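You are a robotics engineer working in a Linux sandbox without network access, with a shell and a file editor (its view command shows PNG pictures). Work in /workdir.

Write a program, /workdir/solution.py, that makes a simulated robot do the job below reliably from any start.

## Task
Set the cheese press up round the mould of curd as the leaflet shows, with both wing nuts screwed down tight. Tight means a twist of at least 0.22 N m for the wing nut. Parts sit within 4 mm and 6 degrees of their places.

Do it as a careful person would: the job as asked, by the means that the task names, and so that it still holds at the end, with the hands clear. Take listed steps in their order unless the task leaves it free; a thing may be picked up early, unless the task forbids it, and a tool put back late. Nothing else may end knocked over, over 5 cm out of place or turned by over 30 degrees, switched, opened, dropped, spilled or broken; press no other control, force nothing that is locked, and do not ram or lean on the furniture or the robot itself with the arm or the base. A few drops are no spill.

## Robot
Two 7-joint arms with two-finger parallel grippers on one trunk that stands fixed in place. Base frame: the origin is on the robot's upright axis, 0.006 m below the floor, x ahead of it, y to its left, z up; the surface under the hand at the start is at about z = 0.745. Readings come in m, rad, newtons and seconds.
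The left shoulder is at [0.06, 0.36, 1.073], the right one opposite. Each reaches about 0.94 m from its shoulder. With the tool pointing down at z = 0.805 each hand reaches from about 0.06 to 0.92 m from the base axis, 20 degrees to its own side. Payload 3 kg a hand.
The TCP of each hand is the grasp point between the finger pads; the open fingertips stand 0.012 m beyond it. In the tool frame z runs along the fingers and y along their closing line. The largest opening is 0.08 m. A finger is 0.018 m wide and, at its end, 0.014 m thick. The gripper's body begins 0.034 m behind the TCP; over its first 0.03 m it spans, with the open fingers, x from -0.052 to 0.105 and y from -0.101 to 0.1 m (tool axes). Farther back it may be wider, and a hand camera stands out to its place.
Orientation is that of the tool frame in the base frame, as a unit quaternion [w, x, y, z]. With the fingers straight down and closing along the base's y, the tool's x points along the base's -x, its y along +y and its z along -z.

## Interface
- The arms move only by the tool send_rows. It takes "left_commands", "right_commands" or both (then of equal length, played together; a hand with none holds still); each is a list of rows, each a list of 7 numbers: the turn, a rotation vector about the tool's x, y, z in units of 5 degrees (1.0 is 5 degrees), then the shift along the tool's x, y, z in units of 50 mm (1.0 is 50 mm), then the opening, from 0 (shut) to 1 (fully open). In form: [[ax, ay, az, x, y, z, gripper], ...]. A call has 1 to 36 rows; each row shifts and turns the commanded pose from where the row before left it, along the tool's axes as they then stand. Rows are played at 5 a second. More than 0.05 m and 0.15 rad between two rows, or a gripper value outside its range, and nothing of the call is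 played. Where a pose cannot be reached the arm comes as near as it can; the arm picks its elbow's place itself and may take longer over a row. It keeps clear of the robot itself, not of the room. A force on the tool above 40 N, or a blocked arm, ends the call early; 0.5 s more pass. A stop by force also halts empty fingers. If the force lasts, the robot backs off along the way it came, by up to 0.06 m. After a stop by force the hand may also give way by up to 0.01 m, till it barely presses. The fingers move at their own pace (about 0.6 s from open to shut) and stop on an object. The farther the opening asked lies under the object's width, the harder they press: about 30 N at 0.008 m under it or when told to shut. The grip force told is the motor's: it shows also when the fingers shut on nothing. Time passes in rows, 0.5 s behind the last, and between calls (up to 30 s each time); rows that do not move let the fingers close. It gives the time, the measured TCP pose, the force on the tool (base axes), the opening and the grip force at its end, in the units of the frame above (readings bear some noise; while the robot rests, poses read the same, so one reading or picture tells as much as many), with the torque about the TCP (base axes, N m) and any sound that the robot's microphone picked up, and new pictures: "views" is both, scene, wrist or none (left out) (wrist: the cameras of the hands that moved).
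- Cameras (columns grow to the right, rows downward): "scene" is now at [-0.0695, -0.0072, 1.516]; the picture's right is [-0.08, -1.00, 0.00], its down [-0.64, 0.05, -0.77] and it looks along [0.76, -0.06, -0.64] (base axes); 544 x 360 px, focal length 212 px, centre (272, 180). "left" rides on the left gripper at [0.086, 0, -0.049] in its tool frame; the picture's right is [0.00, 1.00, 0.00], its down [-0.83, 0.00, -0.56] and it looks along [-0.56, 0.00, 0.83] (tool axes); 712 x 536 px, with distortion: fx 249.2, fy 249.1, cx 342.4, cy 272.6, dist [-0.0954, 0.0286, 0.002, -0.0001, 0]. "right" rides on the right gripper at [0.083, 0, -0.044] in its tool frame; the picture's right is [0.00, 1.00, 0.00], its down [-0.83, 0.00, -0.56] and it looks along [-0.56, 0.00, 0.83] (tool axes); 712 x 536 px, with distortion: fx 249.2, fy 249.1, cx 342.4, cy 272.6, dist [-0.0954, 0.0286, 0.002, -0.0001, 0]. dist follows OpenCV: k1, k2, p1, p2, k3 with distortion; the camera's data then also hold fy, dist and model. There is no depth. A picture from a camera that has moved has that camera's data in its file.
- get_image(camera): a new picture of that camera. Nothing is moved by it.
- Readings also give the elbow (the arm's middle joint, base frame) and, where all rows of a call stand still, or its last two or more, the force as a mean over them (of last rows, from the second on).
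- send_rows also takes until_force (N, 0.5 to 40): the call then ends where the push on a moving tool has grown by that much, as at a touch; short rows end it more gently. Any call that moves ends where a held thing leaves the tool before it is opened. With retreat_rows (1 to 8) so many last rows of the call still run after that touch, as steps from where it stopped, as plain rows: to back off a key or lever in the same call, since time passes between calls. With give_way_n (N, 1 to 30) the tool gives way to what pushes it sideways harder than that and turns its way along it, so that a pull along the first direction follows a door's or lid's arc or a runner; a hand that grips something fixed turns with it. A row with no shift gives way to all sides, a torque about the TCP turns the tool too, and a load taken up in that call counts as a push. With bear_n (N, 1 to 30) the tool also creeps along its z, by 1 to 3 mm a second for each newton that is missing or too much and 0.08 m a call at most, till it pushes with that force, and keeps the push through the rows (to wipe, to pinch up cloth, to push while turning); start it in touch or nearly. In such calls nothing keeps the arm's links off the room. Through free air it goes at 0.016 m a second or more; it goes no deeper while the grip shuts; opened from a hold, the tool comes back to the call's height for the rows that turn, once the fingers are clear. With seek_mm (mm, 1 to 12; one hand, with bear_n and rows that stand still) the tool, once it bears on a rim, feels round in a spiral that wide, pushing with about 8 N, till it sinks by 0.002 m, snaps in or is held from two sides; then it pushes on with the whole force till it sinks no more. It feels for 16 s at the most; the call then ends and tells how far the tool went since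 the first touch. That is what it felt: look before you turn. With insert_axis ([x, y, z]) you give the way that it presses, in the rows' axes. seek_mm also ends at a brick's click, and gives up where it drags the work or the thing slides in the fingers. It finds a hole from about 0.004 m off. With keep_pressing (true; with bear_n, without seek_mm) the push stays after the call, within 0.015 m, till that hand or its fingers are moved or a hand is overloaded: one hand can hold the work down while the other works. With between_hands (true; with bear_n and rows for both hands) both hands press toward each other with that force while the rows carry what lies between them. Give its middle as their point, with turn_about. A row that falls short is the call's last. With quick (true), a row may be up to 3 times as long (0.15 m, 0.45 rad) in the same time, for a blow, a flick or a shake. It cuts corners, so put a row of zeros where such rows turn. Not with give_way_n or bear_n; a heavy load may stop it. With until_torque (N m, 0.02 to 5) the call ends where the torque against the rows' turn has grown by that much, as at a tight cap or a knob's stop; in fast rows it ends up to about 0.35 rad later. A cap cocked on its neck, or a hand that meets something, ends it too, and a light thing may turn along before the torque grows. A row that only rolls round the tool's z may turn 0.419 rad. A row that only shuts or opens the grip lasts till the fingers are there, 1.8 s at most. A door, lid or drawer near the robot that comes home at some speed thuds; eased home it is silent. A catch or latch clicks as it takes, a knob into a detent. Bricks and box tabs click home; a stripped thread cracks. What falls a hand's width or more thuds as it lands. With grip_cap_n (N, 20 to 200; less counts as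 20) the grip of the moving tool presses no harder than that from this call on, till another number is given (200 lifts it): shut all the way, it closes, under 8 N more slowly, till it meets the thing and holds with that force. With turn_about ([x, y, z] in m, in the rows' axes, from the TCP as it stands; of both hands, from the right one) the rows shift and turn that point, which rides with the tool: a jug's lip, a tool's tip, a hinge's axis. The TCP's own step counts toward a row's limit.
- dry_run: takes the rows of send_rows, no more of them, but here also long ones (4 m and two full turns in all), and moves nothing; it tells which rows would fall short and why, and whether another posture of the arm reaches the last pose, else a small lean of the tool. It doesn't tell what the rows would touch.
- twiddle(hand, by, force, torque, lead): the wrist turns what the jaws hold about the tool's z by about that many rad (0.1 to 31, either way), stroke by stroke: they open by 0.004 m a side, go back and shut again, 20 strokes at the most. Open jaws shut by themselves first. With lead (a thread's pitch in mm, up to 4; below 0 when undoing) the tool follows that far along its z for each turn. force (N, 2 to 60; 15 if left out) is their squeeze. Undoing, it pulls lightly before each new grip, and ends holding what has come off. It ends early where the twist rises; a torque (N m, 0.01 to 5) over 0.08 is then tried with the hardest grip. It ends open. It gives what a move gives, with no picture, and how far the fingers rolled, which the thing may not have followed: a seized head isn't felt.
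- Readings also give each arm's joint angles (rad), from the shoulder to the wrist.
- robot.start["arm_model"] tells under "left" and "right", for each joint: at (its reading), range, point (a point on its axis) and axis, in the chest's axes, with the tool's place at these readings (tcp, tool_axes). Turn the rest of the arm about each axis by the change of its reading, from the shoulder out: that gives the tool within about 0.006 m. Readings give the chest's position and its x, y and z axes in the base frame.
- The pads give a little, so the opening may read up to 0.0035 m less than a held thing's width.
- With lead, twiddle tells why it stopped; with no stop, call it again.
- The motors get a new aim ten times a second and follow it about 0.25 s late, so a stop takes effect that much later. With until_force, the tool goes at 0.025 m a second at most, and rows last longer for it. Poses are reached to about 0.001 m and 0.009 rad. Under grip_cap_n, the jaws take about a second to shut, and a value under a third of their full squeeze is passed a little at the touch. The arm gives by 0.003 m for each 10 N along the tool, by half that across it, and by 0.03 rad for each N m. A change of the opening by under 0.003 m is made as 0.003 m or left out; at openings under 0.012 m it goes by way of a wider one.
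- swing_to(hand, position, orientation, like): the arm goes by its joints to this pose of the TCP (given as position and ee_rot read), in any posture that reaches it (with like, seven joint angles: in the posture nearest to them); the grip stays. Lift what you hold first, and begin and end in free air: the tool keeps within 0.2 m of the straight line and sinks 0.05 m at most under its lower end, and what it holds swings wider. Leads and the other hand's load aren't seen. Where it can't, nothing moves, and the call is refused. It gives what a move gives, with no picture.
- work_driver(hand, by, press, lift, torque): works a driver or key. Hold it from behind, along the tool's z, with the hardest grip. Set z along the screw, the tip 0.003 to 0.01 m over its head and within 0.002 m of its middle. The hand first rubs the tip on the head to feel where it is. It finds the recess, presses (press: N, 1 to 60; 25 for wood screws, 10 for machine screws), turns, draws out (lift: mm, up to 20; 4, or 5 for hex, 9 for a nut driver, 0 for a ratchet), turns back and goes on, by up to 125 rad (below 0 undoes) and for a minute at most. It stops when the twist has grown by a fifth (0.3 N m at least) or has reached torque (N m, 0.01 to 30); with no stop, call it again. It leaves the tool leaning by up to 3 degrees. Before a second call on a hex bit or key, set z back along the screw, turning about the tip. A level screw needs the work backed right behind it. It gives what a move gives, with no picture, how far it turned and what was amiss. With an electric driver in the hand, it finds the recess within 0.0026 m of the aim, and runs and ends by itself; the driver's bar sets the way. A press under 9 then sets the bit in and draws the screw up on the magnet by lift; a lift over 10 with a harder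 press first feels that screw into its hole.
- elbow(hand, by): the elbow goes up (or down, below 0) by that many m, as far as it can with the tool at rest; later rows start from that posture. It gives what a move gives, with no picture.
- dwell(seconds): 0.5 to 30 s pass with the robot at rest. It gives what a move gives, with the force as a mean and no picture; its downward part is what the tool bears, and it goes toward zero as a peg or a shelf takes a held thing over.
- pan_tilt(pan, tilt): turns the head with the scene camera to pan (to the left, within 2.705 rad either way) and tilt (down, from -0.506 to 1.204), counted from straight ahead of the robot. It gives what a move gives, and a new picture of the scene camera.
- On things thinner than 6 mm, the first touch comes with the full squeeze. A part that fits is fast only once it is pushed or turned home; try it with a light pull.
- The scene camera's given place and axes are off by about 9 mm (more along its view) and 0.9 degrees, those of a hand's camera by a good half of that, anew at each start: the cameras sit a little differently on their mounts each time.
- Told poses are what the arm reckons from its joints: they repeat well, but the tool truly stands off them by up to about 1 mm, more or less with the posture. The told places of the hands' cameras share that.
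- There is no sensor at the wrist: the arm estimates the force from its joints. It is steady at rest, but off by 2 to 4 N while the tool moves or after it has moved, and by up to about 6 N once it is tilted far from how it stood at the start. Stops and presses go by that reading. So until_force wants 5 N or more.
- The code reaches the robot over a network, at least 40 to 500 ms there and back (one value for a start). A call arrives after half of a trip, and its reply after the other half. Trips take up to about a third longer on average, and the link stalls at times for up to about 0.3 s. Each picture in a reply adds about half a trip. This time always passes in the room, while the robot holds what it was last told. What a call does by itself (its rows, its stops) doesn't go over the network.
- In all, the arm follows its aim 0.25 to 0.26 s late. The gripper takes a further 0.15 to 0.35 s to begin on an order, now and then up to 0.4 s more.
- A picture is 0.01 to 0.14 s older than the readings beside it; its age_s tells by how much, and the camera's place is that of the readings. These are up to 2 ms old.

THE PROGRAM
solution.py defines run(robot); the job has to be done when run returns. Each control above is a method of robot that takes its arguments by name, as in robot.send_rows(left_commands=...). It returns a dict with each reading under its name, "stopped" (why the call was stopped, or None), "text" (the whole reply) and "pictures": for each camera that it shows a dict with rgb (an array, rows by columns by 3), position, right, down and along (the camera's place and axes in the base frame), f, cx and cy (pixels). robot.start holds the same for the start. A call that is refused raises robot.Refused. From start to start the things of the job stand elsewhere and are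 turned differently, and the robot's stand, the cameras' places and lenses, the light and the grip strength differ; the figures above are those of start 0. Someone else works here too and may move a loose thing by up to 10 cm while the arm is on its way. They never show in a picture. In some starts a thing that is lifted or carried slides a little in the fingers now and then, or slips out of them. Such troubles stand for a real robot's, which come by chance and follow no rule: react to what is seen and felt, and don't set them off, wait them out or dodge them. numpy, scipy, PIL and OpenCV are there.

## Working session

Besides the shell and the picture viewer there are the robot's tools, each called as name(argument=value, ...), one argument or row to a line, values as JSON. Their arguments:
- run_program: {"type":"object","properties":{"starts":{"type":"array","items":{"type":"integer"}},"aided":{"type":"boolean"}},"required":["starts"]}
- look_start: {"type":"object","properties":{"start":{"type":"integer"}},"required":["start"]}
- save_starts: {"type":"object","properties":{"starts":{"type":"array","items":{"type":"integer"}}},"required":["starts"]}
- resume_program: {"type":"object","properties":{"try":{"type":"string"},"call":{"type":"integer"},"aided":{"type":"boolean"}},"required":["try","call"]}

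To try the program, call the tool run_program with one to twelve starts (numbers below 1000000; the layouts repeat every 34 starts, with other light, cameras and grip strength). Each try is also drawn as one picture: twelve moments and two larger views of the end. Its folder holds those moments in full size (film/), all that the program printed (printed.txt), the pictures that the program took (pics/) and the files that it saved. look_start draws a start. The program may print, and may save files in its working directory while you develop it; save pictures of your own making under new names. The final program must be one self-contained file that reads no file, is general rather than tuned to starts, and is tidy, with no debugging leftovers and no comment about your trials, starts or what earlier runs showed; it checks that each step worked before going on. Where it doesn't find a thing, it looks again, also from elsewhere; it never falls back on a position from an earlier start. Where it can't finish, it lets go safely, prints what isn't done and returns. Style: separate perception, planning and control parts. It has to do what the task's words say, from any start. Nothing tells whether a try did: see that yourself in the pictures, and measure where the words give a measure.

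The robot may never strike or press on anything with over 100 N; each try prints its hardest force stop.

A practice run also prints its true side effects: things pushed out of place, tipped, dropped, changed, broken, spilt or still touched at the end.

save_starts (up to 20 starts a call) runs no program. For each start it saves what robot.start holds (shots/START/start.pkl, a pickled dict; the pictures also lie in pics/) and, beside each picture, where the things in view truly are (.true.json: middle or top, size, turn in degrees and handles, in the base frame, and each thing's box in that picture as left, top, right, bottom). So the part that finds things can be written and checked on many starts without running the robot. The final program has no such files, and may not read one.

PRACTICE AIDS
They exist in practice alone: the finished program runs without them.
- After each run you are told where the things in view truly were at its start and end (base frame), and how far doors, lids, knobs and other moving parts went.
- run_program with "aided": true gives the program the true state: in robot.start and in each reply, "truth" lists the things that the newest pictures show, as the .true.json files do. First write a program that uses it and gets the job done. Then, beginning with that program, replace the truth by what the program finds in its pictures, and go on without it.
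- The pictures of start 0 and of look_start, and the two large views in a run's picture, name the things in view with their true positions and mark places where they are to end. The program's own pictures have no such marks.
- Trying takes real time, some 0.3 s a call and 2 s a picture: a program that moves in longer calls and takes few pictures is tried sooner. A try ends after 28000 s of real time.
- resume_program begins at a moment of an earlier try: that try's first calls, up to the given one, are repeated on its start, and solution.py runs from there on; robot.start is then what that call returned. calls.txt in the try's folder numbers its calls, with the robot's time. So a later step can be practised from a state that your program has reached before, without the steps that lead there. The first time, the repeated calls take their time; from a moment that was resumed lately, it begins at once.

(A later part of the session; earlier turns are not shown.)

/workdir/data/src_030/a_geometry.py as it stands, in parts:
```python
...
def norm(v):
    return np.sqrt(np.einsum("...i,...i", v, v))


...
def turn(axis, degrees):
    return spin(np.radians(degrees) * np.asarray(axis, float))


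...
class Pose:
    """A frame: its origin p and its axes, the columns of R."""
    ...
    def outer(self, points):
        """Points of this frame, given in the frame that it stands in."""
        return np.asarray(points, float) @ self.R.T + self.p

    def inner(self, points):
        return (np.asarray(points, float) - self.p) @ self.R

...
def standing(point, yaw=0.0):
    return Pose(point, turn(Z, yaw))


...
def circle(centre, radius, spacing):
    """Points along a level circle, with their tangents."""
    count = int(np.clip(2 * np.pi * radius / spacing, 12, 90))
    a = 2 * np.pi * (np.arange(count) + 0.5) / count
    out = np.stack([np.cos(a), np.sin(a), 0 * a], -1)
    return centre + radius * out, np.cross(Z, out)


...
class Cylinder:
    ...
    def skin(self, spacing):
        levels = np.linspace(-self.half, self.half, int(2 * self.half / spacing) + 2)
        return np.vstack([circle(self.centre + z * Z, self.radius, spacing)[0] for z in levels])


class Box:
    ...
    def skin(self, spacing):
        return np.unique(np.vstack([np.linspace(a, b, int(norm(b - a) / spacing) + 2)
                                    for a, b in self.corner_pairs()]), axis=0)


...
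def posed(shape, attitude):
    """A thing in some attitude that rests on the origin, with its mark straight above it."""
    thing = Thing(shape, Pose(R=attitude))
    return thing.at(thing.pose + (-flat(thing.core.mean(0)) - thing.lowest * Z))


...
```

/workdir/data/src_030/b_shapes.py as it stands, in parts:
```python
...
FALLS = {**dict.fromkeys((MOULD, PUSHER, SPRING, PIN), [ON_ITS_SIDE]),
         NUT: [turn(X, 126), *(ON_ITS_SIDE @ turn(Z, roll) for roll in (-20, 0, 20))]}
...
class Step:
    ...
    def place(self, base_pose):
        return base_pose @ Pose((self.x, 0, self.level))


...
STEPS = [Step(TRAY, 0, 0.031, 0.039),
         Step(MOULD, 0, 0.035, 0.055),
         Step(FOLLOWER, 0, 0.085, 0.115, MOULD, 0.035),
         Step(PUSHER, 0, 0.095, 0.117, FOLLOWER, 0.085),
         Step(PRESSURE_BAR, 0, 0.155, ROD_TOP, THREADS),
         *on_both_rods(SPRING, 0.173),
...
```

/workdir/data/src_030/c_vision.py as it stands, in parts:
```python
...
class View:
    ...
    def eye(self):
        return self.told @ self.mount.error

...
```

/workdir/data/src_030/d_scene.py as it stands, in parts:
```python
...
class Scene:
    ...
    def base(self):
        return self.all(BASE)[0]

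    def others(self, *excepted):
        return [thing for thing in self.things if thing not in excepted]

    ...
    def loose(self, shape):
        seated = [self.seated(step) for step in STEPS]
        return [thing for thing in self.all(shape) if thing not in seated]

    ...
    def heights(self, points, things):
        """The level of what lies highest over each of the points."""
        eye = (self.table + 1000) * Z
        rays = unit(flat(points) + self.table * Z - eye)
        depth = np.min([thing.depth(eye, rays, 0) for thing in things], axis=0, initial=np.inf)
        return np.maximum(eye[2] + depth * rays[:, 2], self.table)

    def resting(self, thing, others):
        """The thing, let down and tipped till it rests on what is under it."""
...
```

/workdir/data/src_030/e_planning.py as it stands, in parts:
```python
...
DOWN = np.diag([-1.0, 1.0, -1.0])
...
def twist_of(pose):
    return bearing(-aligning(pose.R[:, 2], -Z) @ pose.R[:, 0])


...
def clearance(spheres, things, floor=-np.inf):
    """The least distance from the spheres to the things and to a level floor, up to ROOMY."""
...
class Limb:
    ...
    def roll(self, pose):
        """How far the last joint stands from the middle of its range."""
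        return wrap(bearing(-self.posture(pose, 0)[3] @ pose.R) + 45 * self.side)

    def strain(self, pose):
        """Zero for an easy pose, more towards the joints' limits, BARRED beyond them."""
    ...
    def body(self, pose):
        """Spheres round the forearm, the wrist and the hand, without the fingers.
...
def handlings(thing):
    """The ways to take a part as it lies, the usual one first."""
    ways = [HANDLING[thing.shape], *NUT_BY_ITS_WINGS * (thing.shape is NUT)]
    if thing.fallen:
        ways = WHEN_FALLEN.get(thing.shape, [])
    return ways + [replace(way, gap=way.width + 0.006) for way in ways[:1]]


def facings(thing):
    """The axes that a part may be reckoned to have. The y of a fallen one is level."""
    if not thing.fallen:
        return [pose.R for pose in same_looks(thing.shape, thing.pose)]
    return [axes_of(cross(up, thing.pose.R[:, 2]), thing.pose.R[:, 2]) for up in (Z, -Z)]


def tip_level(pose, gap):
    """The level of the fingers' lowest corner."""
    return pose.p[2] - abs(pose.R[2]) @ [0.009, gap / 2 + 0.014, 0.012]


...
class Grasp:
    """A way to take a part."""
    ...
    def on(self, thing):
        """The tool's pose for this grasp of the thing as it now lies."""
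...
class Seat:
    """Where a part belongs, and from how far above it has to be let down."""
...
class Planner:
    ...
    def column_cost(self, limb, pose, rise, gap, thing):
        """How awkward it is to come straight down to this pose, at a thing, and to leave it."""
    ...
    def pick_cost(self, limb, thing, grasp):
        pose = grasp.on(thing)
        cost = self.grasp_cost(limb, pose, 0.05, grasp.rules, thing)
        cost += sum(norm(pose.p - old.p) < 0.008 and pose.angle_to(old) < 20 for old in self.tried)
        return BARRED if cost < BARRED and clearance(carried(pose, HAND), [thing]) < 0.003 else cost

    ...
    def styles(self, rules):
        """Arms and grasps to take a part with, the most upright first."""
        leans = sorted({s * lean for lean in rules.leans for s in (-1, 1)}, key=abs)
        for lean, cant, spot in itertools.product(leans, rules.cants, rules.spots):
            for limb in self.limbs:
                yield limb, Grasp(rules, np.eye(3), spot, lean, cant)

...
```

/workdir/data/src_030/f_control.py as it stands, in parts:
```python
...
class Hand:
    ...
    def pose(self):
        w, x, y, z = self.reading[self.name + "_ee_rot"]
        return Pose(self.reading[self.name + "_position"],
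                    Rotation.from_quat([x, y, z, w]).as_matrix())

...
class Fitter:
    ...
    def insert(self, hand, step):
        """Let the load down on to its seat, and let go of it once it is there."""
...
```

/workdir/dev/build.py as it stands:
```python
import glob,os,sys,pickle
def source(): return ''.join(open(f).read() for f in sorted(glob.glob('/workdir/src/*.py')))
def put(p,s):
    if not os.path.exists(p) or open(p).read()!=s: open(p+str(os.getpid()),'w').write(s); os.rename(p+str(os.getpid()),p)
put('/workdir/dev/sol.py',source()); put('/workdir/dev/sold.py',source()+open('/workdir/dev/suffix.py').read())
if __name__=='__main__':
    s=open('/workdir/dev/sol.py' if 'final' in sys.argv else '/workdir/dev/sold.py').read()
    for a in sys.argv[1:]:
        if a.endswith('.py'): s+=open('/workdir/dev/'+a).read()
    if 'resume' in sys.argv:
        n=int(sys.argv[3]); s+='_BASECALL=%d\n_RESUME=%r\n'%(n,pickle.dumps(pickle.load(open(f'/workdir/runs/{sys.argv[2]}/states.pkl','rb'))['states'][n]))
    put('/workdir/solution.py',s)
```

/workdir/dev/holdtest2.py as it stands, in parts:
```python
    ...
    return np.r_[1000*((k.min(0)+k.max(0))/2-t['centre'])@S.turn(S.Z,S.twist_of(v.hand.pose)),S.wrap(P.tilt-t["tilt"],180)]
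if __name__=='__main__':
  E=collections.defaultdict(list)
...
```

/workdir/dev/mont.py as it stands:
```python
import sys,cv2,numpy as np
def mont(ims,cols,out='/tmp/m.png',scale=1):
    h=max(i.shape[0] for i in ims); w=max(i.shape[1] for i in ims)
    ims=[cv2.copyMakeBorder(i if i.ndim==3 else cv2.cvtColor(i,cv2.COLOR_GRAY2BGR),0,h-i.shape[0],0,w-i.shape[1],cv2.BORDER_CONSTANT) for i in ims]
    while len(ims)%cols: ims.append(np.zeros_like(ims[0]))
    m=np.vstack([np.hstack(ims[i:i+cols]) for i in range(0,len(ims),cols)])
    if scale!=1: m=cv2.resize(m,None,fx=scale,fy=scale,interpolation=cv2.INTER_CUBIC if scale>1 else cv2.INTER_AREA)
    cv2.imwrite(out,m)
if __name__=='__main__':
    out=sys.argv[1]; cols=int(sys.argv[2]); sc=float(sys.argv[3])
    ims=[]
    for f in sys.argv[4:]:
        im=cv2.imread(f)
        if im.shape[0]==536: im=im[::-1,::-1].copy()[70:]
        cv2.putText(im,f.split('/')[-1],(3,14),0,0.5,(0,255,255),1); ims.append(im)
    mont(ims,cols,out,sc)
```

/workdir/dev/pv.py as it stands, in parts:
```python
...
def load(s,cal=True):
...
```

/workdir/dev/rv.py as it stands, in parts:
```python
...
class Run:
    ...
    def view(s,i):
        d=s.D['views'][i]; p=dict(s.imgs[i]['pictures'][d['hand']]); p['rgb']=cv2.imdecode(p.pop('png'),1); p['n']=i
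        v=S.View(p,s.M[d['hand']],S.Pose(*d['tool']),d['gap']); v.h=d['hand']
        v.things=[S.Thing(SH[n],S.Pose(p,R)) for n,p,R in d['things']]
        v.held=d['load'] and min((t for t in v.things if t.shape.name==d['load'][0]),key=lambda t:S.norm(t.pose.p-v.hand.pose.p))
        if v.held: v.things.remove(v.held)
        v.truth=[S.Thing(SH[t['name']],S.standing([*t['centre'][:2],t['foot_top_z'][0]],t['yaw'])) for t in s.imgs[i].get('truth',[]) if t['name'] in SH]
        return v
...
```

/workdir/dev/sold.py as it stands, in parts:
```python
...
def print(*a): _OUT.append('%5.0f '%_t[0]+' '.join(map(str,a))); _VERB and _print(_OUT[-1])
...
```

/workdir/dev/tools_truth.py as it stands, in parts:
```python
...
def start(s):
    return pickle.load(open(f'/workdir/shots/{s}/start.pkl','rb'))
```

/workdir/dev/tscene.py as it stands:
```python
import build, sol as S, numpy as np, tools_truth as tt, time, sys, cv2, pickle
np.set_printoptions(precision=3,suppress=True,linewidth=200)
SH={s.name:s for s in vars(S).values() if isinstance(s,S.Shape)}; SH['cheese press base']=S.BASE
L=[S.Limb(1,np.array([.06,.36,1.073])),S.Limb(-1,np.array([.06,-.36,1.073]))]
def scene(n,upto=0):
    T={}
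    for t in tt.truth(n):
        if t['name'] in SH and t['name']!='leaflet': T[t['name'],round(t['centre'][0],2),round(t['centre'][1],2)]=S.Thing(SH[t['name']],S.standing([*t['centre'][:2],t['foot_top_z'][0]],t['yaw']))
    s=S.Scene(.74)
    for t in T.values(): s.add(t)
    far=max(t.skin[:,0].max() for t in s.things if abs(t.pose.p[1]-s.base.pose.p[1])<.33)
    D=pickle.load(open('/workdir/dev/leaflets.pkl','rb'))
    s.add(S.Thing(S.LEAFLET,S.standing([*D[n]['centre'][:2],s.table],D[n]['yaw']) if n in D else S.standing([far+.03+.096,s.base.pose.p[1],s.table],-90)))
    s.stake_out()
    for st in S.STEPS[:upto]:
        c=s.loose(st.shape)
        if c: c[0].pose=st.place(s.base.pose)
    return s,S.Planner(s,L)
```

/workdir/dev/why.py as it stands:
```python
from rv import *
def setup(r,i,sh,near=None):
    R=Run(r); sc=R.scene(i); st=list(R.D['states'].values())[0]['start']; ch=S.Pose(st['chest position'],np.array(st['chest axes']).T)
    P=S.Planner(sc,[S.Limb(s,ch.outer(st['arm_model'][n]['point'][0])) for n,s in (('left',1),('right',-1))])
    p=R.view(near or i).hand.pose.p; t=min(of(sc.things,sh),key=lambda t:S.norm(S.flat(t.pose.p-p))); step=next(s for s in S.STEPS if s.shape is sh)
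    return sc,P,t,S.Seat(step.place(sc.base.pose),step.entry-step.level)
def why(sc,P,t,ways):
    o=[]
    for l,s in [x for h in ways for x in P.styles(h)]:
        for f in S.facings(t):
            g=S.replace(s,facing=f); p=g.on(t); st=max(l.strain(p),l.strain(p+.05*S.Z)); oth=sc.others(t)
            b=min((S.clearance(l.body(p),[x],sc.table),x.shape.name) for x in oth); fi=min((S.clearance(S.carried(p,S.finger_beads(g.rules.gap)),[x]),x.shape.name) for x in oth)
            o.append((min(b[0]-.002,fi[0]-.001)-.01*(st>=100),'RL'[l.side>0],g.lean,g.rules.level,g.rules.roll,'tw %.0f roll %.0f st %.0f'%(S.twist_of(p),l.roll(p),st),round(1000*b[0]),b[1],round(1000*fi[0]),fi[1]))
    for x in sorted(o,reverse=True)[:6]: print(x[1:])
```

```bash
cd /workdir/dev; python - <<'E'
from why import *
sc,P,t,seat=setup('031_start384',52,S.PUSHER)
l=P.limbs[0]
for h in S.handlings(t):
  for lean in sorted({s*x for x in h.leans for s in (-1,1)}):
    for f in S.facings(t):
        g=S.Grasp(h,f,(0,0),lean); p=g.on(t)
        if p.R[2,2]>-.3 or abs(lean) not in (30,42,54,66,78,90,110,135): continue
        oth=sc.others(t)
        b=min((S.clearance(l.body(p),[x],sc.table),x.shape.name) for x in oth)
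        print(h.level,h.roll,lean,'dir',p.R[:,2],'tw %.0f roll %.0f st %.1f'%(S.twist_of(p),l.roll(p),l.strain(p)),round(1000*b[0]),b[1])
E
python - <<'E'
import sys; sys.path.insert(0,'/workdir/dev')
import os; os.chdir('/workdir/dev')
from rv import *
R=Run('031_start384')
ims=[R.view(i).picture['rgb'] for i in (36,37,48,50)]
im=np.vstack([np.hstack(ims[:2]),np.hstack(ims[2:])]); cv2.imwrite('/tmp/m.png',cv2.resize(im[:,:,::-1],None,fx=.8,fy=.8))
E
```

```text
0.045 0 -135 dir [ 0.62  0.36 -0.7 ] tw 30 roll 153 st 1.2 -58 press base
0.045 0 -110 dir [ 0.31  0.18 -0.93] tw 30 roll 105 st 0.0 -48 press base
0.045 0 -90 dir [ 0.01  0.01 -1.  ] tw 30 roll 85 st 0.4 -26 press base
0.045 0 -78 dir [-0.17 -0.1  -0.98] tw 30 roll 81 st 102.1 2 press base
0.045 0 -66 dir [-0.34 -0.2  -0.92] tw 30 roll 79 st 104.0 28 press base
0.045 0 -54 dir [-0.5  -0.29 -0.82] tw 30 roll 78 st 105.9 30 cheese mould
0.045 0 -42 dir [-0.63 -0.37 -0.68] tw 30 roll 78 st 107.8 17 leaflet
0.045 0 -30 dir [-0.74 -0.43 -0.51] tw 30 roll 79 st 109.7 -20 leaflet
0.045 0 30 dir [-0.74 -0.43 -0.51] tw -150 roll -101 st 109.7 -48 cheese mould
0.045 0 42 dir [-0.63 -0.37 -0.68] tw -150 roll -102 st 107.8 -24 cheese mould
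0.045 0 54 dir [-0.5  -0.29 -0.82] tw -150 roll -102 st 105.9 2 cheese mould
0.045 0 66 dir [-0.34 -0.2  -0.92] tw -150 roll -101 st 104.0 28 cheese mould
0.045 0 78 dir [-0.17 -0.1  -0.98] tw -150 roll -99 st 102.1 2 press base
0.045 0 90 dir [ 0.01  0.01 -1.  ] tw -150 roll -95 st 0.4 -26 press base
0.045 0 110 dir [ 0.31  0.18 -0.93] tw -150 roll -75 st 0.0 -48 press base
0.045 0 135 dir [ 0.62  0.36 -0.7 ] tw -150 roll -27 st 0.3 -58 press base
0.015 0 -135 dir [ 0.62  0.36 -0.7 ] tw 30 roll 157 st 101.4 -52 press base
0.015 0 -110 dir [ 0.31  0.18 -0.93] tw 30 roll 110 st 0.0 -23 press base
0.015 0 -90 dir [ 0.01  0.01 -1.  ] tw 30 roll 86 st 0.0 -56 press base
0.015 0 -78 dir [-0.17 -0.1  -0.98] tw 30 roll 81 st 1.0 -17 press base
0.015 0 -66 dir [-0.34 -0.2  -0.92] tw 30 roll 80 st 102.8 10 press base
0.015 0 -54 dir [-0.5  -0.29 -0.82] tw 30 roll 79 st 104.7 26 pressure bar
0.015 0 -42 dir [-0.63 -0.37 -0.68] tw 30 roll 79 st 106.6 18 cheese mould
0.015 0 -30 dir [-0.74 -0.43 -0.51] tw 30 roll 80 st 108.4 2 cheese mould
0.015 0 30 dir [-0.74 -0.43 -0.51] tw -150 roll -100 st 108.4 -49 cheese mould
0.015 0 42 dir [-0.63 -0.37 -0.68] tw -150 roll -101 st 106.6 -24 cheese mould
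0.015 0 54 dir [-0.5  -0.29 -0.82] tw -150 roll -101 st 104.7 2 cheese mould
0.015 0 66 dir [-0.34 -0.2  -0.92] tw -150 roll -100 st 102.8 10 press base
0.015 0 78 dir [-0.17 -0.1  -0.98] tw -150 roll -99 st 1.0 -17 press base
0.015 0 90 dir [ 0.01  0.01 -1.  ] tw -150 roll -94 st 0.0 -56 press base
0.015 0 110 dir [ 0.31  0.18 -0.93] tw -150 roll -70 st 0.0 -23 press base
0.015 0 135 dir [ 0.62  0.36 -0.7 ] tw -150 roll -23 st 0.4 -52 press base
0.03 90 -90 dir [ 0.01  0.01 -1.  ] tw -60 roll -4 st 0.0 -41 press base
0.03 90 90 dir [ 0.01  0.01 -1.  ] tw 120 roll 176 st 101.7 -41 press base
0.045 0 -135 dir [ 0.62  0.36 -0.7 ] tw 30 roll 153 st 1.2 -58 press base
0.045 0 -110 dir [ 0.31  0.18 -0.93] tw 30 roll 105 st 0.0 -48 press base
0.045 0 -90 dir [ 0.01  0.01 -1.  ] tw 30 roll 85 st 0.4 -26 press base
0.045 0 -78 dir [-0.17 -0.1  -0.98] tw 30 roll 81 st 102.1 2 press base
0.045 0 -66 dir [-0.34 -0.2  -0.92] tw 30 roll 79 st 104.0 28 press base
0.045 0 -54 dir [-0.5  -0.29 -0.82] tw 30 roll 78 st 105.9 30 cheese mould
0.045 0 -42 dir [-0.63 -0.37 -0.68] tw 30 roll 78 st 107.8 17 leaflet
0.045 0 -30 dir [-0.74 -0.43 -0.51] tw 30 roll 79 st 109.7 -20 leaflet
0.045 0 30 dir [-0.74 -0.43 -0.51] tw -150 roll -101 st 109.7 -48 cheese mould
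0.045 0 42 dir [-0.63 -0.37 -0.68] tw -150 roll -102 st 107.8 -24 cheese mould
0.045 0 54 dir [-0.5  -0.29 -0.82] tw -150 roll -102 st 105.9 2 cheese mould
0.045 0 66 dir [-0.34 -0.2  -0.92] tw -150 roll -101 st 104.0 28 cheese mould
0.045 0 78 dir [-0.17 -0.1  -0.98] tw -150 roll -99 st 102.1 2 press base
0.045 0 90 dir [ 0.01  0.01 -1.  ] tw -150 roll -95 st 0.4 -26 press base
0.045 0 110 dir [ 0.31  0.18 -0.93] tw -150 roll -75 st 0.0 -48 press base
0.045 0 135 dir [ 0.62  0.36 -0.7 ] tw -150 roll -27 st 0.3 -58 press base
```

View /tmp/m.png

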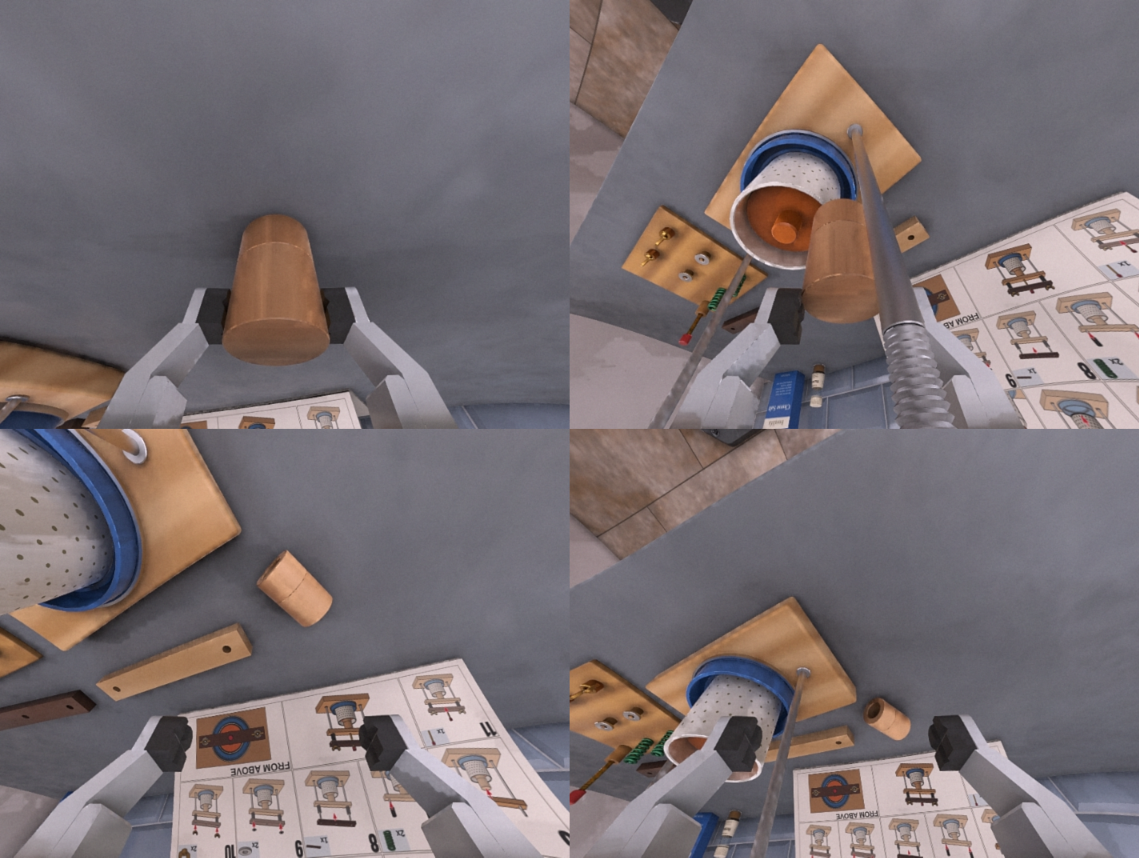

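```bash
cd /workdir/dev; cat > drops.py <<'E'
import pickle,glob,sys,numpy as np,re
np.set_printoptions(precision=0,suppress=True)
N=0
for d in sorted(glob.glob('/workdir/runs/*')):
    try: txt=open(d+'/log.txt').read()
    except Exception: continue
    N+=1
    if 'left the tool' not in txt and 'has left' not in txt: continue
    if '/025_' in d: continue
    try: L=pickle.load(open(d+'/log.pkl','rb'))
    except Exception: continue
    for m in re.finditer(r'^ *(\d+) Looking again: the (.*) has (left|turned in) the fingers',txt,re.M):
        t0=float(m[1]); name=m[2]
        after=[t for n,k,r in L if n=='get_image' and t0<r.get('time_s',0)<t0+75 for t in r.get('truth',[])]
        last=[(n,k,r) for n,k,r in L if r.get('time_s',0)<=t0+.5 and n=='send_rows'][-1]
        h='left' if 'left_commands' in last[1] else 'right'; p=np.array(last[2][h+'_position'])
        B=[t for t in after if t['name']=='cheese press base']; c=[t for t in after if t['name']==name]
        if not B or not c: print(d[14:],name,'?'); continue
        b=B[0]; T=b['foot_top_z'][0]
        before={tuple(np.round(t['centre'],2)) for n,k,r in L if n=='get_image' and r.get('time_s',0)<t0 for t in r.get('truth',[]) if t['name']==name}
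        cc=[t for t in c if tuple(np.round(t['centre'],2)) not in before] or c
        t=min(cc,key=lambda t:np.linalg.norm((t['centre']-p)[:2]))
        sh=[float(x) for x in re.findall(r'^ *(\d+) +shut',txt[:m.start()],re.M)][-1]
        print(d[14:],name,'%.0fs after grip'%(t0-sh),'hand rel base',1000*(p-[*b['centre'][:2],T]),'landed',1000*(np.array(t['centre'])-[*b['centre'][:2],T]),'tilt',t['tilt'],'OK' if 'is set up' in txt else 'fail')
print(N)
E
python drops.py
```

```text
021_start13 follower disc ?
021_start5 pusher block ?
022_start1 whey tray ?
022_start1 cheese mould ?
022_start1 follower disc ?
022_start1 pusher block ?
022_start1 pressure bar ?
022_start1 press spring ?
022_start1 press spring ?
022_start1 steel washer ?
022_start1 steel washer ?
022_start1 wing nut ?
022_start1 wing nut ?
022_start1 wing nut ?
022_start1 gauge pin ?
022_start1 gauge pin ?
022_start1 top bar ?
022_start11 whey tray ?
022_start11 cheese mould ?
022_start11 cheese mould ?
022_start11 follower disc ?
022_start11 pusher block ?
022_start11 pressure bar ?
022_start11 press spring ?
022_start11 press spring ?
022_start11 steel washer ?
022_start11 steel washer ?
022_start11 wing nut ?
022_start11 wing nut ?
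022_start11 wing nut ?
022_start11 gauge pin ?
022_start11 gauge pin ?
022_start11 gauge pin ?
022_start11 top bar ?
022_start6 press spring ?
022_start6 steel washer ?
022_start6 wing nut ?
022_start6 wing nut ?
022_start6 gauge pin ?
022_start6 gauge pin ?
022_start7 press spring ?
022_start7 steel washer ?
022_start7 wing nut ?
022_start7 wing nut ?
022_start7 gauge pin ?
022_start7 top bar ?
022_start7 press spring ?
022_start7 press spring ?
022_start7 steel washer ?
022_start7 wing nut ?
022_start7 pressure bar ?
022_start7 pusher block ?
022_start7 follower disc ?
022_start7 cheese mould ?
022_start7 whey tray ?
022_start8 whey tray ?
022_start8 cheese mould ?
022_start8 follower disc ?
022_start8 pusher block ?
022_start8 pressure bar ?
022_start8 press spring ?
022_start8 press spring ?
022_start8 steel washer ?
022_start8 steel washer ?
022_start8 wing nut ?
022_start8 wing nut ?
022_start9 whey tray ?
022_start9 cheese mould ?
022_start9 follower disc ?
022_start9 pusher block ?
022_start9 press spring ?
022_start9 press spring ?
022_start9 steel washer ?
022_start9 steel washer ?
022_start9 wing nut ?
022_start9 gauge pin ?
022_start9 gauge pin ?
022_start9 top bar ?
023_start11 press spring ?
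023_start11 press spring ?
023_start13 pressure bar ?
023_start14 follower disc ?
023_start14 wing nut ?
023_start14 gauge pin ?
023_start14 gauge pin ?
023_start16 cheese mould ?
023_start16 follower disc ?
026_start32 gauge pin ?
026_start33 pusher block ?
031_start384 pusher block ?
031_start428 top bar ?
031_start430 whey tray ?
031_start430 follower disc ?
031_start435 press spring ?
031_start435 press spring ?
031_start439 wing nut ?
031_start439 wing nut ?
101
```

```bash
cd /workdir/dev; python - <<'E'
s=open('drops.py').read()
s=s.replace("    for m in re.finditer","    tt=0\n    for n,k,r in L: tt=r['time_s']=r.get('time_s') or tt\n    for m in re.finditer").replace("'/025_' in d","'/025_' in d or '/022_' in d")
open('drops.py','w').write(s)
E
python drops.py; grep -h "left the fingers" ../runs/029*/printed.txt | sort | uniq -c
```

```text
021_start13 follower disc 4s after grip hand rel base [128. 375. 117.] landed [127. 372.  16.] tilt 0 fail
021_start5 pusher block 5s after grip hand rel base [-65. 393. 129.] landed [-65. 392.  30.] tilt 0 fail
023_start11 press spring 5s after grip hand rel base [  8. 557. 357.] landed [  64. -138.   10.] tilt 90 OK
023_start11 press spring 9s after grip hand rel base [ -58. -482.   67.] landed [ -54. -490.   10.] tilt 90 OK
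023_start13 pressure bar 3s after grip hand rel base [124. 179. 128.] landed [136. 143.   9.] tilt 0 OK
023_start14 follower disc 5s after grip hand rel base [ 69. 309. 110.] landed [ 89. 336.  16.] tilt 0 fail
023_start14 wing nut 3s after grip hand rel base [ 16. 442. 364.] landed [ -90. -265.    8.] tilt 90 fail
023_start14 gauge pin 5s after grip hand rel base [  68. -214.  233.] landed [ -32. -167.    6.] tilt 87 fail
023_start14 gauge pin 5s after grip hand rel base [ -65. -248.  236.] landed [-220. -278. -734.] tilt 87 fail
023_start16 cheese mould 2s after grip hand rel base [ 58. 246.  94.] landed [ 96. 256.  40.] tilt 0 fail
023_start16 follower disc 4s after grip hand rel base [ 71. 265. 140.] landed [ 76. 297.  16.] tilt 0 fail
026_start32 gauge pin 5s after grip hand rel base [   1. -249.  185.] landed [ -17. -246.   15.] tilt 87 OK
026_start33 pusher block 12s after grip hand rel base [141. 299. 146.] landed [118. 269.  20.] tilt 90 OK
031_start384 pusher block 10s after grip hand rel base [ 13.  54. 201.] landed [ 12.  52. 161.] tilt 2 fail
031_start428 top bar 2s after grip hand rel base [ 109. -346.   35.] landed [ 108. -346.    8.] tilt 0 OK
031_start430 whey tray 4s after grip hand rel base [-135.  163.   89.] landed [-75. 196.  12.] tilt 0 OK
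031_start430 follower disc 5s after grip hand rel base [ 82. 352.  96.] landed [ 88. 371.  16.] tilt 0 OK
031_start435 press spring 5s after grip hand rel base [  62. -290.  129.] landed [  46. -257.   18.] tilt 90 OK
031_start435 press spring 10s after grip hand rel base [-15. 422. 368.] landed [  65. -504.   10.] tilt 90 OK
031_start439 wing nut 4s after grip hand rel base [-40. 509. 364.] landed [-104. -286.   19.] tilt 0 OK
031_start439 wing nut 4s after grip hand rel base [-105. -188.  133.] landed [-113. -205.   19.] tilt 0 OK
101
      2 Looking again: the gauge pin has left the fingers.
      2 Looking again: the pusher block has left the fingers.
```

```bash
cd /workdir/dev; sed -n 1,351p ../src/a_geometry.py | grep -n "^def \|^class \|    def " ; sed -n '/^class Thing/,$p' ../src/a_geometry.py
```

```text
26:def first(pair):
30:def norm(v):
34:def unit(v):
38:def cross(a, b):
43:def flat(v):
48:def spin(vector):
52:def turn(axis, degrees):
56:def rotvec(matrix):
60:def bearing(v):
64:def heading(degrees):
68:def wrap(degrees, period=360.0):
72:def angle_between(a, b):
76:def aligning(a, b):
81:def axes_of(y, z):
87:def lattice(*axes):
91:def span(half, step):
96:class Pose:
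99:    def __init__(self, p=(0, 0, 0), R=None):
103:    def __matmul__(self, other):
106:    def __add__(self, shift):
109:    def inverse(self):
112:    def outer(self, points):
116:    def inner(self, points):
119:    def turned(self, rotation, about):
122:    def angle_to(self, other):
126:    def yaw(self):
130:    def tilt(self):
134:def standing(point, yaw=0.0):
138:def segment(a, b, spacing, trim=0.05):
145:def circle(centre, radius, spacing):
153:def joined(pieces):
157:def slab_crossing(start, step, half):
164:def outside_distance(excess):
169:class Cylinder:
172:    def __init__(self, radius, low, high, colour=None, x=0.0, y=0.0):
176:    def distance(self, points):
181:    def crossing(self, eye, points, grow):
189:    def edges(self, eye, spacing):
200:    def skin(self, spacing):
205:class Box:
208:    def __init__(self, size, centre, colour=None, R=None):
211:    def distance(self, points):
214:    def crossing(self, eye, points, grow):
219:    def corner_pairs(self):
223:    def edges(self, eye, spacing):
226:    def skin(self, spacing):
231:class Plate:
234:    def __init__(self, outline, thickness, colour):
242:    def distance(self, points):
245:    def crossing(self, eye, points, grow):
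250:    def edges(self, eye, spacing):
254:    def skin(self, spacing):
258:class Shape:
264:    def __init__(self, name, solids, rings=(), period=0, mark=None, crispness=0.8):
277:    def distance(self, points):
280:    def hides(self, eye, points, grow, upto=1.0, coloured=None):
289:    def outline(self, eye, spacing):
300:class Thing:
305:    def middle(self):
309:    def skin(self):
313:    def core(self):
317:    def lowest(self):
321:    def fallen(self):
324:    def at(self, pose):
327:    def distance(self, points):
330:    def hides(self, eye, points, grow, upto=1.0, coloured=None):
333:    def depth(self, eye, rays, grow):
341:def posed(shape, attitude):
347:def same_looks(shape, pose):
class Thing:
    shape: Shape
    pose: Pose

    @property
    def middle(self):
        return self.pose.outer(self.shape.middle)

    @property
    def skin(self):
        return self.pose.outer(self.shape.skin)

    @property
    def core(self):
        return self.pose.outer(self.shape.core)

    @property
    def lowest(self):
        return self.skin[:, 2].min()

    @property
    def fallen(self):
        return self.pose.tilt > 55

    def at(self, pose):
        return Thing(self.shape, pose)

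    def distance(self, points):
        return self.shape.distance(self.pose.inner(points))

    def hides(self, eye, points, grow, upto=1.0, coloured=None):
        return self.shape.hides(self.pose.inner(eye), self.pose.inner(points), grow, upto, coloured)

    def depth(self, eye, rays, grow):
        """How far the rays run from the eye to the thing; without end for those that miss it."""
        crossings = (solid.crossing(self.pose.inner(eye), self.pose.inner(eye + rays), grow)
                     for solid in self.shape.solids)
        return np.min([np.where((0 < enter) & (enter < leave), enter, np.inf)
                       for enter, leave in crossings], axis=0)


def posed(shape, attitude):
    """A thing in some attitude that rests on the origin, with its mark straight above it."""
    thing = Thing(shape, Pose(R=attitude))
    return thing.at(thing.pose + (-flat(thing.core.mean(0)) - thing.lowest * Z))


def same_looks(shape, pose):
    """The poses in which a part looks and fits as it does in this one."""
    return [pose @ standing((0, 0, 0), yaw) for yaw in range(0, 360, shape.period or 15)]
```

```bash
cd /workdir/dev; cat > mkdrops.py <<'E'
"a fixed set of likely landings: (layout, step, p, R)"
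from tscene import *
rng=np.random.default_rng(1); out=[]
for n in range(34):
  for i in (3,5,6,8,10,11,12,2):
    sc,P=scene(n,i); st=S.STEPS[i]; t=sc.loose(st.shape)[0]; seat=st.place(sc.base.pose); p0=t.pose.p
    for k in range(3 if i in (3,12) else 1):
        A=S.FALLS.get(t.shape,[np.eye(3)]); u=rng.uniform(0.1,1)
        for tries in range(200):
            c=p0+u*(seat.p-p0)+rng.normal(0,.035+.0005*tries,3); m=S.posed(t.shape,A[rng.integers(len(A))])
            t.pose=S.standing(c,rng.uniform(0,360))@m.pose; t.pose=sc.resting(t,sc.others(t)).pose
            if t.lowest<sc.table+.033 and abs(t.pose.tilt-m.pose.tilt)<12 and (t.skin[:,2]-sc.heights(t.skin,sc.others(t)))[t.skin[:,2]<t.lowest+.003].min()<.002: break
        out.append((n,i,t.pose.p,t.pose.R))
pickle.dump(out,open('drops.pkl','wb')); print(len(out))
E
time python mkdrops.py
cat > picktest.py <<'E'
from tscene import *
from collections import Counter
def cases(only=None):
    for k,(n,i,p,R) in enumerate(pickle.load(open('drops.pkl','rb'))):
        if only is not None and k not in only: continue
        sc,P=scene(n,i); st=S.STEPS[i]; t=sc.loose(st.shape)[0]; t.pose=S.Pose(p,R)
        yield k,sc,P,t,S.Seat(st.place(sc.base.pose),st.entry-st.level)
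def anypick(P,t,ways):
    return any(P.pick_cost(l,t,S.replace(s,facing=f))<S.BARRED for w in ways for l,s in P.styles(w) for f in S.facings(t))
if __name__=='__main__':
    tot,bad=Counter(),Counter(); B=[]
    for k,sc,P,t,seat in cases():
        tot[t.shape.name]+=1
        if not anypick(P,t,S.handlings(t)): bad[t.shape.name]+=1; B.append(k)
    print(tot,bad,B)
E
time python picktest.py
```

```text
408
Counter({'pusher block': 102, 'gauge pin': 102, 'press spring': 68, 'wing nut': 68, 'steel washer': 34, 'follower disc': 34}) Counter({'gauge pin': 33, 'wing nut': 28, 'press spring': 26, 'steel washer': 25, 'pusher block': 16}) [2, 5, 6, 10, 15, 17, 27, 39, 41, 49, 51, 53, 54, 56, 58, 62, 63, 64, 65, 67, 69, 79, 86, 89, 90, 91, 92, 93, 99, 100, 101, 103, 108, 111, 113, 114, 116, 120, 123, 125, 126, 128, 129, 130, 133, 136, 137, 138, 140, 147, 148, 149, 161, 163, 173, 174, 176, 178, 183, 185, 186, 187, 190, 197, 205, 209, 210, 213, 219, 221, 222, 225, 231, 233, 235, 245, 246, 247, 257, 261, 262, 267, 269, 270, 271, 273, 282, 285, 286, 290, 296, 298, 304, 306, 309, 310, 316, 317, 324, 327, 329, 333, 336, 338, 341, 342, 345, 346, 350, 352, 357, 360, 363, 365, 366, 376, 378, 380, 387, 390, 393, 397, 398, 399, 400, 402, 404, 406]
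real	0m20.729s
user	0m20.667s
sys	0m0.156s

real	1m10.904s
user	1m10.967s
sys	0m0.052s
```

```bash
cd /workdir/dev; cat > ub.py <<'E'
from picktest import *
B=[2, 5, 6, 10, 15, 17, 27, 39, 41, 49, 51, 53, 54, 56, 58, 62, 63, 64, 65, 67, 69, 79, 86, 89, 90, 91, 92, 93, 99, 100, 101, 103, 108, 111, 113, 114, 116, 120, 123, 125, 126, 128, 129, 130, 133, 136, 137, 138, 140, 147, 148, 149, 161, 163, 173, 174, 176, 178, 183, 185, 186, 187, 190, 197, 205, 209, 210, 213, 219, 221, 222, 225, 231, 233, 235, 245, 246, 247, 257, 261, 262, 267, 269, 270, 271, 273, 282, 285, 286, 290, 296, 298, 304, 306, 309, 310, 316, 317, 324, 327, 329, 333, 336, 338, 341, 342, 345, 346, 350, 352, 357, 360, 363, 365, 366, 376, 378, 380, 387, 390, 393, 397, 398, 399, 400, 402, 404, 406]
im=np.full((700,1000,3),255,np.uint8)
def px(q): return int(500+q[0]*1200),int(350-q[1]*1200)
cv2.rectangle(im,px((-.119,-.074)),px((.119,.074)),(0,0,0)); cv2.circle(im,px((0,0)),int(.062*1200),(0,0,0))
res={}
for k,sc,P,t,seat in cases():
    q=sc.base.pose.inner(t.middle); col=(0,160,0)
    if k in B:
        w={S.PIN:.016,S.NUT:.03,S.SPRING:.03,S.PUSHER:.06,S.WASHER:.024}[t.shape]+.008; best=None
        for lean in (0,-15,15,-30,30,-45,45,-60,60):
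            for l in P.limbs:
                for tw in range(0,360,15):
                    p=S.Pose(t.middle,S.turn(S.Z,tw)@S.DOWN@S.turn(S.Y,lean))@S.Pose(-.005*S.Z); p=p+max(t.lowest+.0005-S.tip_level(p,w),0)*S.Z
                    if P.column_cost(l,p,.05,w,t)<100: best=(lean,l.side,tw); break
                if best: break
            if best: break
        col=(255,0,0) if best else (0,0,255); res[k]=best
    cv2.putText(im,{S.PIN:'i',S.NUT:'n',S.SPRING:'s',S.PUSHER:'P',S.WASHER:'w',S.FOLLOWER:'F'}[t.shape],px(q),0,.4,col,1,cv2.LINE_AA)
cv2.imwrite('/tmp/m.png',im); print(sum(b is None for b in res.values()),Counter(abs(b[0]) for b in res.values() if b))
E
time python ub.py
```

```text
49 Counter({45: 22, 30: 21, 15: 20, 60: 12, 0: 4})
real	0m28.572s
user	0m28.664s
sys	0m0.044s
```

View /tmp/m.png

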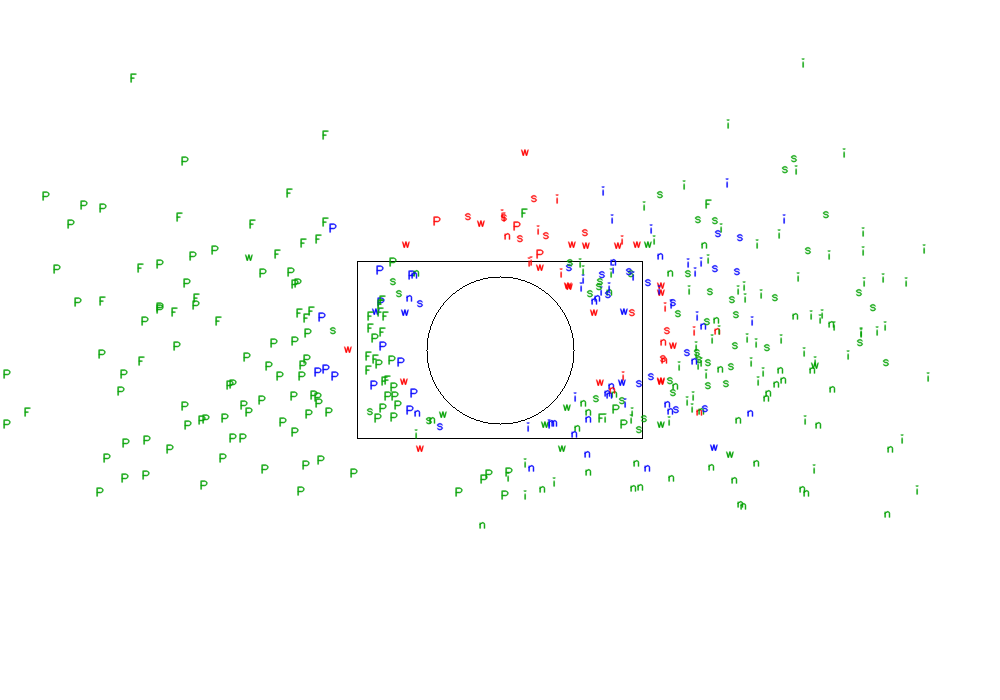

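```bash
cd /workdir/dev; cat > ub2.py <<'E'
from picktest import *
import itertools
B=[2, 5, 6, 10, 15, 17, 27, 39, 41, 49, 51, 53, 54, 56, 58, 62, 63, 64, 65, 67, 69, 79, 86, 89, 90, 91, 92, 93, 99, 100, 101, 103, 108, 111, 113, 114, 116, 120, 123, 125, 126, 128, 129, 130, 133, 136, 137, 138, 140, 147, 148, 149, 161, 163, 173, 174, 176, 178, 183, 185, 186, 187, 190, 197, 205, 209, 210, 213, 219, 221, 222, 225, 231, 233, 235, 245, 246, 247, 257, 261, 262, 267, 269, 270, 271, 273, 282, 285, 286, 290, 296, 298, 304, 306, 309, 310, 316, 317, 324, 327, 329, 333, 336, 338, 341, 342, 345, 346, 350, 352, 357, 360, 363, 365, 366, 376, 378, 380, 387, 390, 393, 397, 398, 399, 400, 402, 404, 406]
def gen(t,offs,levels,cants,leans):
    for lv in levels:
      c=t.pose.outer(t.shape.middle*lv)
      for tw in range(0,360,15):
        sk=S.standing(c,tw).inner(t.skin)
        for o in offs:
          y=sk[abs(sk[:,0]-o)<.011,1]; w=np.ptp(y)+.007
          for lean in leans:
            for cant in cants:
              p=S.standing(c,tw)@S.Pose((o,(y.max()+y.min())/2,0),S.turn(S.X,cant)@S.DOWN@S.turn(S.Y,lean))@S.Pose(-.005*S.Z); p=p+max(t.lowest+.0005-S.tip_level(p,w),0)*S.Z
              yield p,w
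L9=(0,-15,15,-30,30,-45,45,-60,60)
left=set(B)
for name,a in dict(plain=([0],[1],[0],L9),offs=([-.006,.006],[1],[0],L9),levels=([0,-.006,.006],[.3,1.7],[0],L9),fine=([0,-.006,.006],[1],[0],(-22,22,-37,37,-52,52,-68,68)),cant=([0],[1],[-10,10],L9)).items():
    got=Counter()
    for k,sc,P,t,seat in cases(left.copy()):
        if any(P.column_cost(l,p,.05,w,t)<100 for p,w in gen(t,*a) for l in P.limbs): left.remove(k); got[t.shape.name]+=1
    print(name,got,len(left),flush=True)
for k,sc,P,t,seat in cases(left):
    print(k,t.shape.name,(1000*sc.base.pose.inner(t.middle)).round(),'rise0:',any(P.column_cost(l,p,.001,w,t)<100 for p,w in gen(t,[0,-.006,.006],[1],[0],L9) for l in P.limbs),'body:',any(l.strain(p)<100 and S.clearance(l.body(p),sc.others(t),sc.table)>.002 for p,w in gen(t,[0],[1],[0],L9) for l in P.limbs))
E
time python ub2.py
```

```text
plain Counter({'wing nut': 22, 'gauge pin': 19, 'press spring': 17, 'pusher block': 13, 'steel washer': 5}) 52
offs Counter({'steel washer': 7, 'gauge pin': 6, 'wing nut': 3, 'pusher block': 1}) 35
levels Counter({'gauge pin': 4, 'press spring': 2}) 29
fine Counter({'wing nut': 1, 'steel washer': 1, 'press spring': 1}) 26
cant Counter({'steel washer': 1}) 25
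27 press spring [-30. 109.  10.] rise0: False body: False
63 press spring [14. 91. 10.] rise0: False body: False
64 press spring [136.  14.  10.] rise0: True body: True
65 steel washer [131. -28.   2.] rise0: True body: True
101 steel washer [30. 66. 30.] rise0: False body: False
161 steel washer [130. -29.   2.] rise0: True body: True
173 steel washer [94. 85.  1.] rise0: False body: True
178 gauge pin [  0. 109.   6.] rise0: False body: False
183 press spring [ 25. 124.  10.] rise0: False body: False
185 steel washer [56. 86.  2.] rise0: False body: False
197 steel washer [53. 51. 30.] rise0: False body: False
221 steel washer [-82.  86.   2.] rise0: False body: False
225 gauge pin [ 46. 122.   6.] rise0: False body: False
233 steel washer [140.   1.   1.] rise0: False body: True
235 wing nut [134. -11.   9.] rise0: True body: True
245 steel washer [-20. 103.   1.] rise0: False body: False
267 press spring [  0. 108.  10.] rise0: False body: False
273 gauge pin [30. 96.  6.] rise0: False body: False
306 wing nut [ 3. 92.  9.] rise0: False body: False
309 gauge pin [  2. 107.   6.] rise0: False body: False
317 steel washer [110.  85.   2.] rise0: False body: False
324 pusher block [-57. 104.  19.] rise0: False body: True
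336 pusher block [ 10. 100.  40.] rise0: False body: False
341 steel washer [54. 51. 30.] rise0: False body: False
363 press spring [35. 93. 10.] rise0: False body: False
real	2m52.316s
user	2m50.285s
sys	0m0.107s
```

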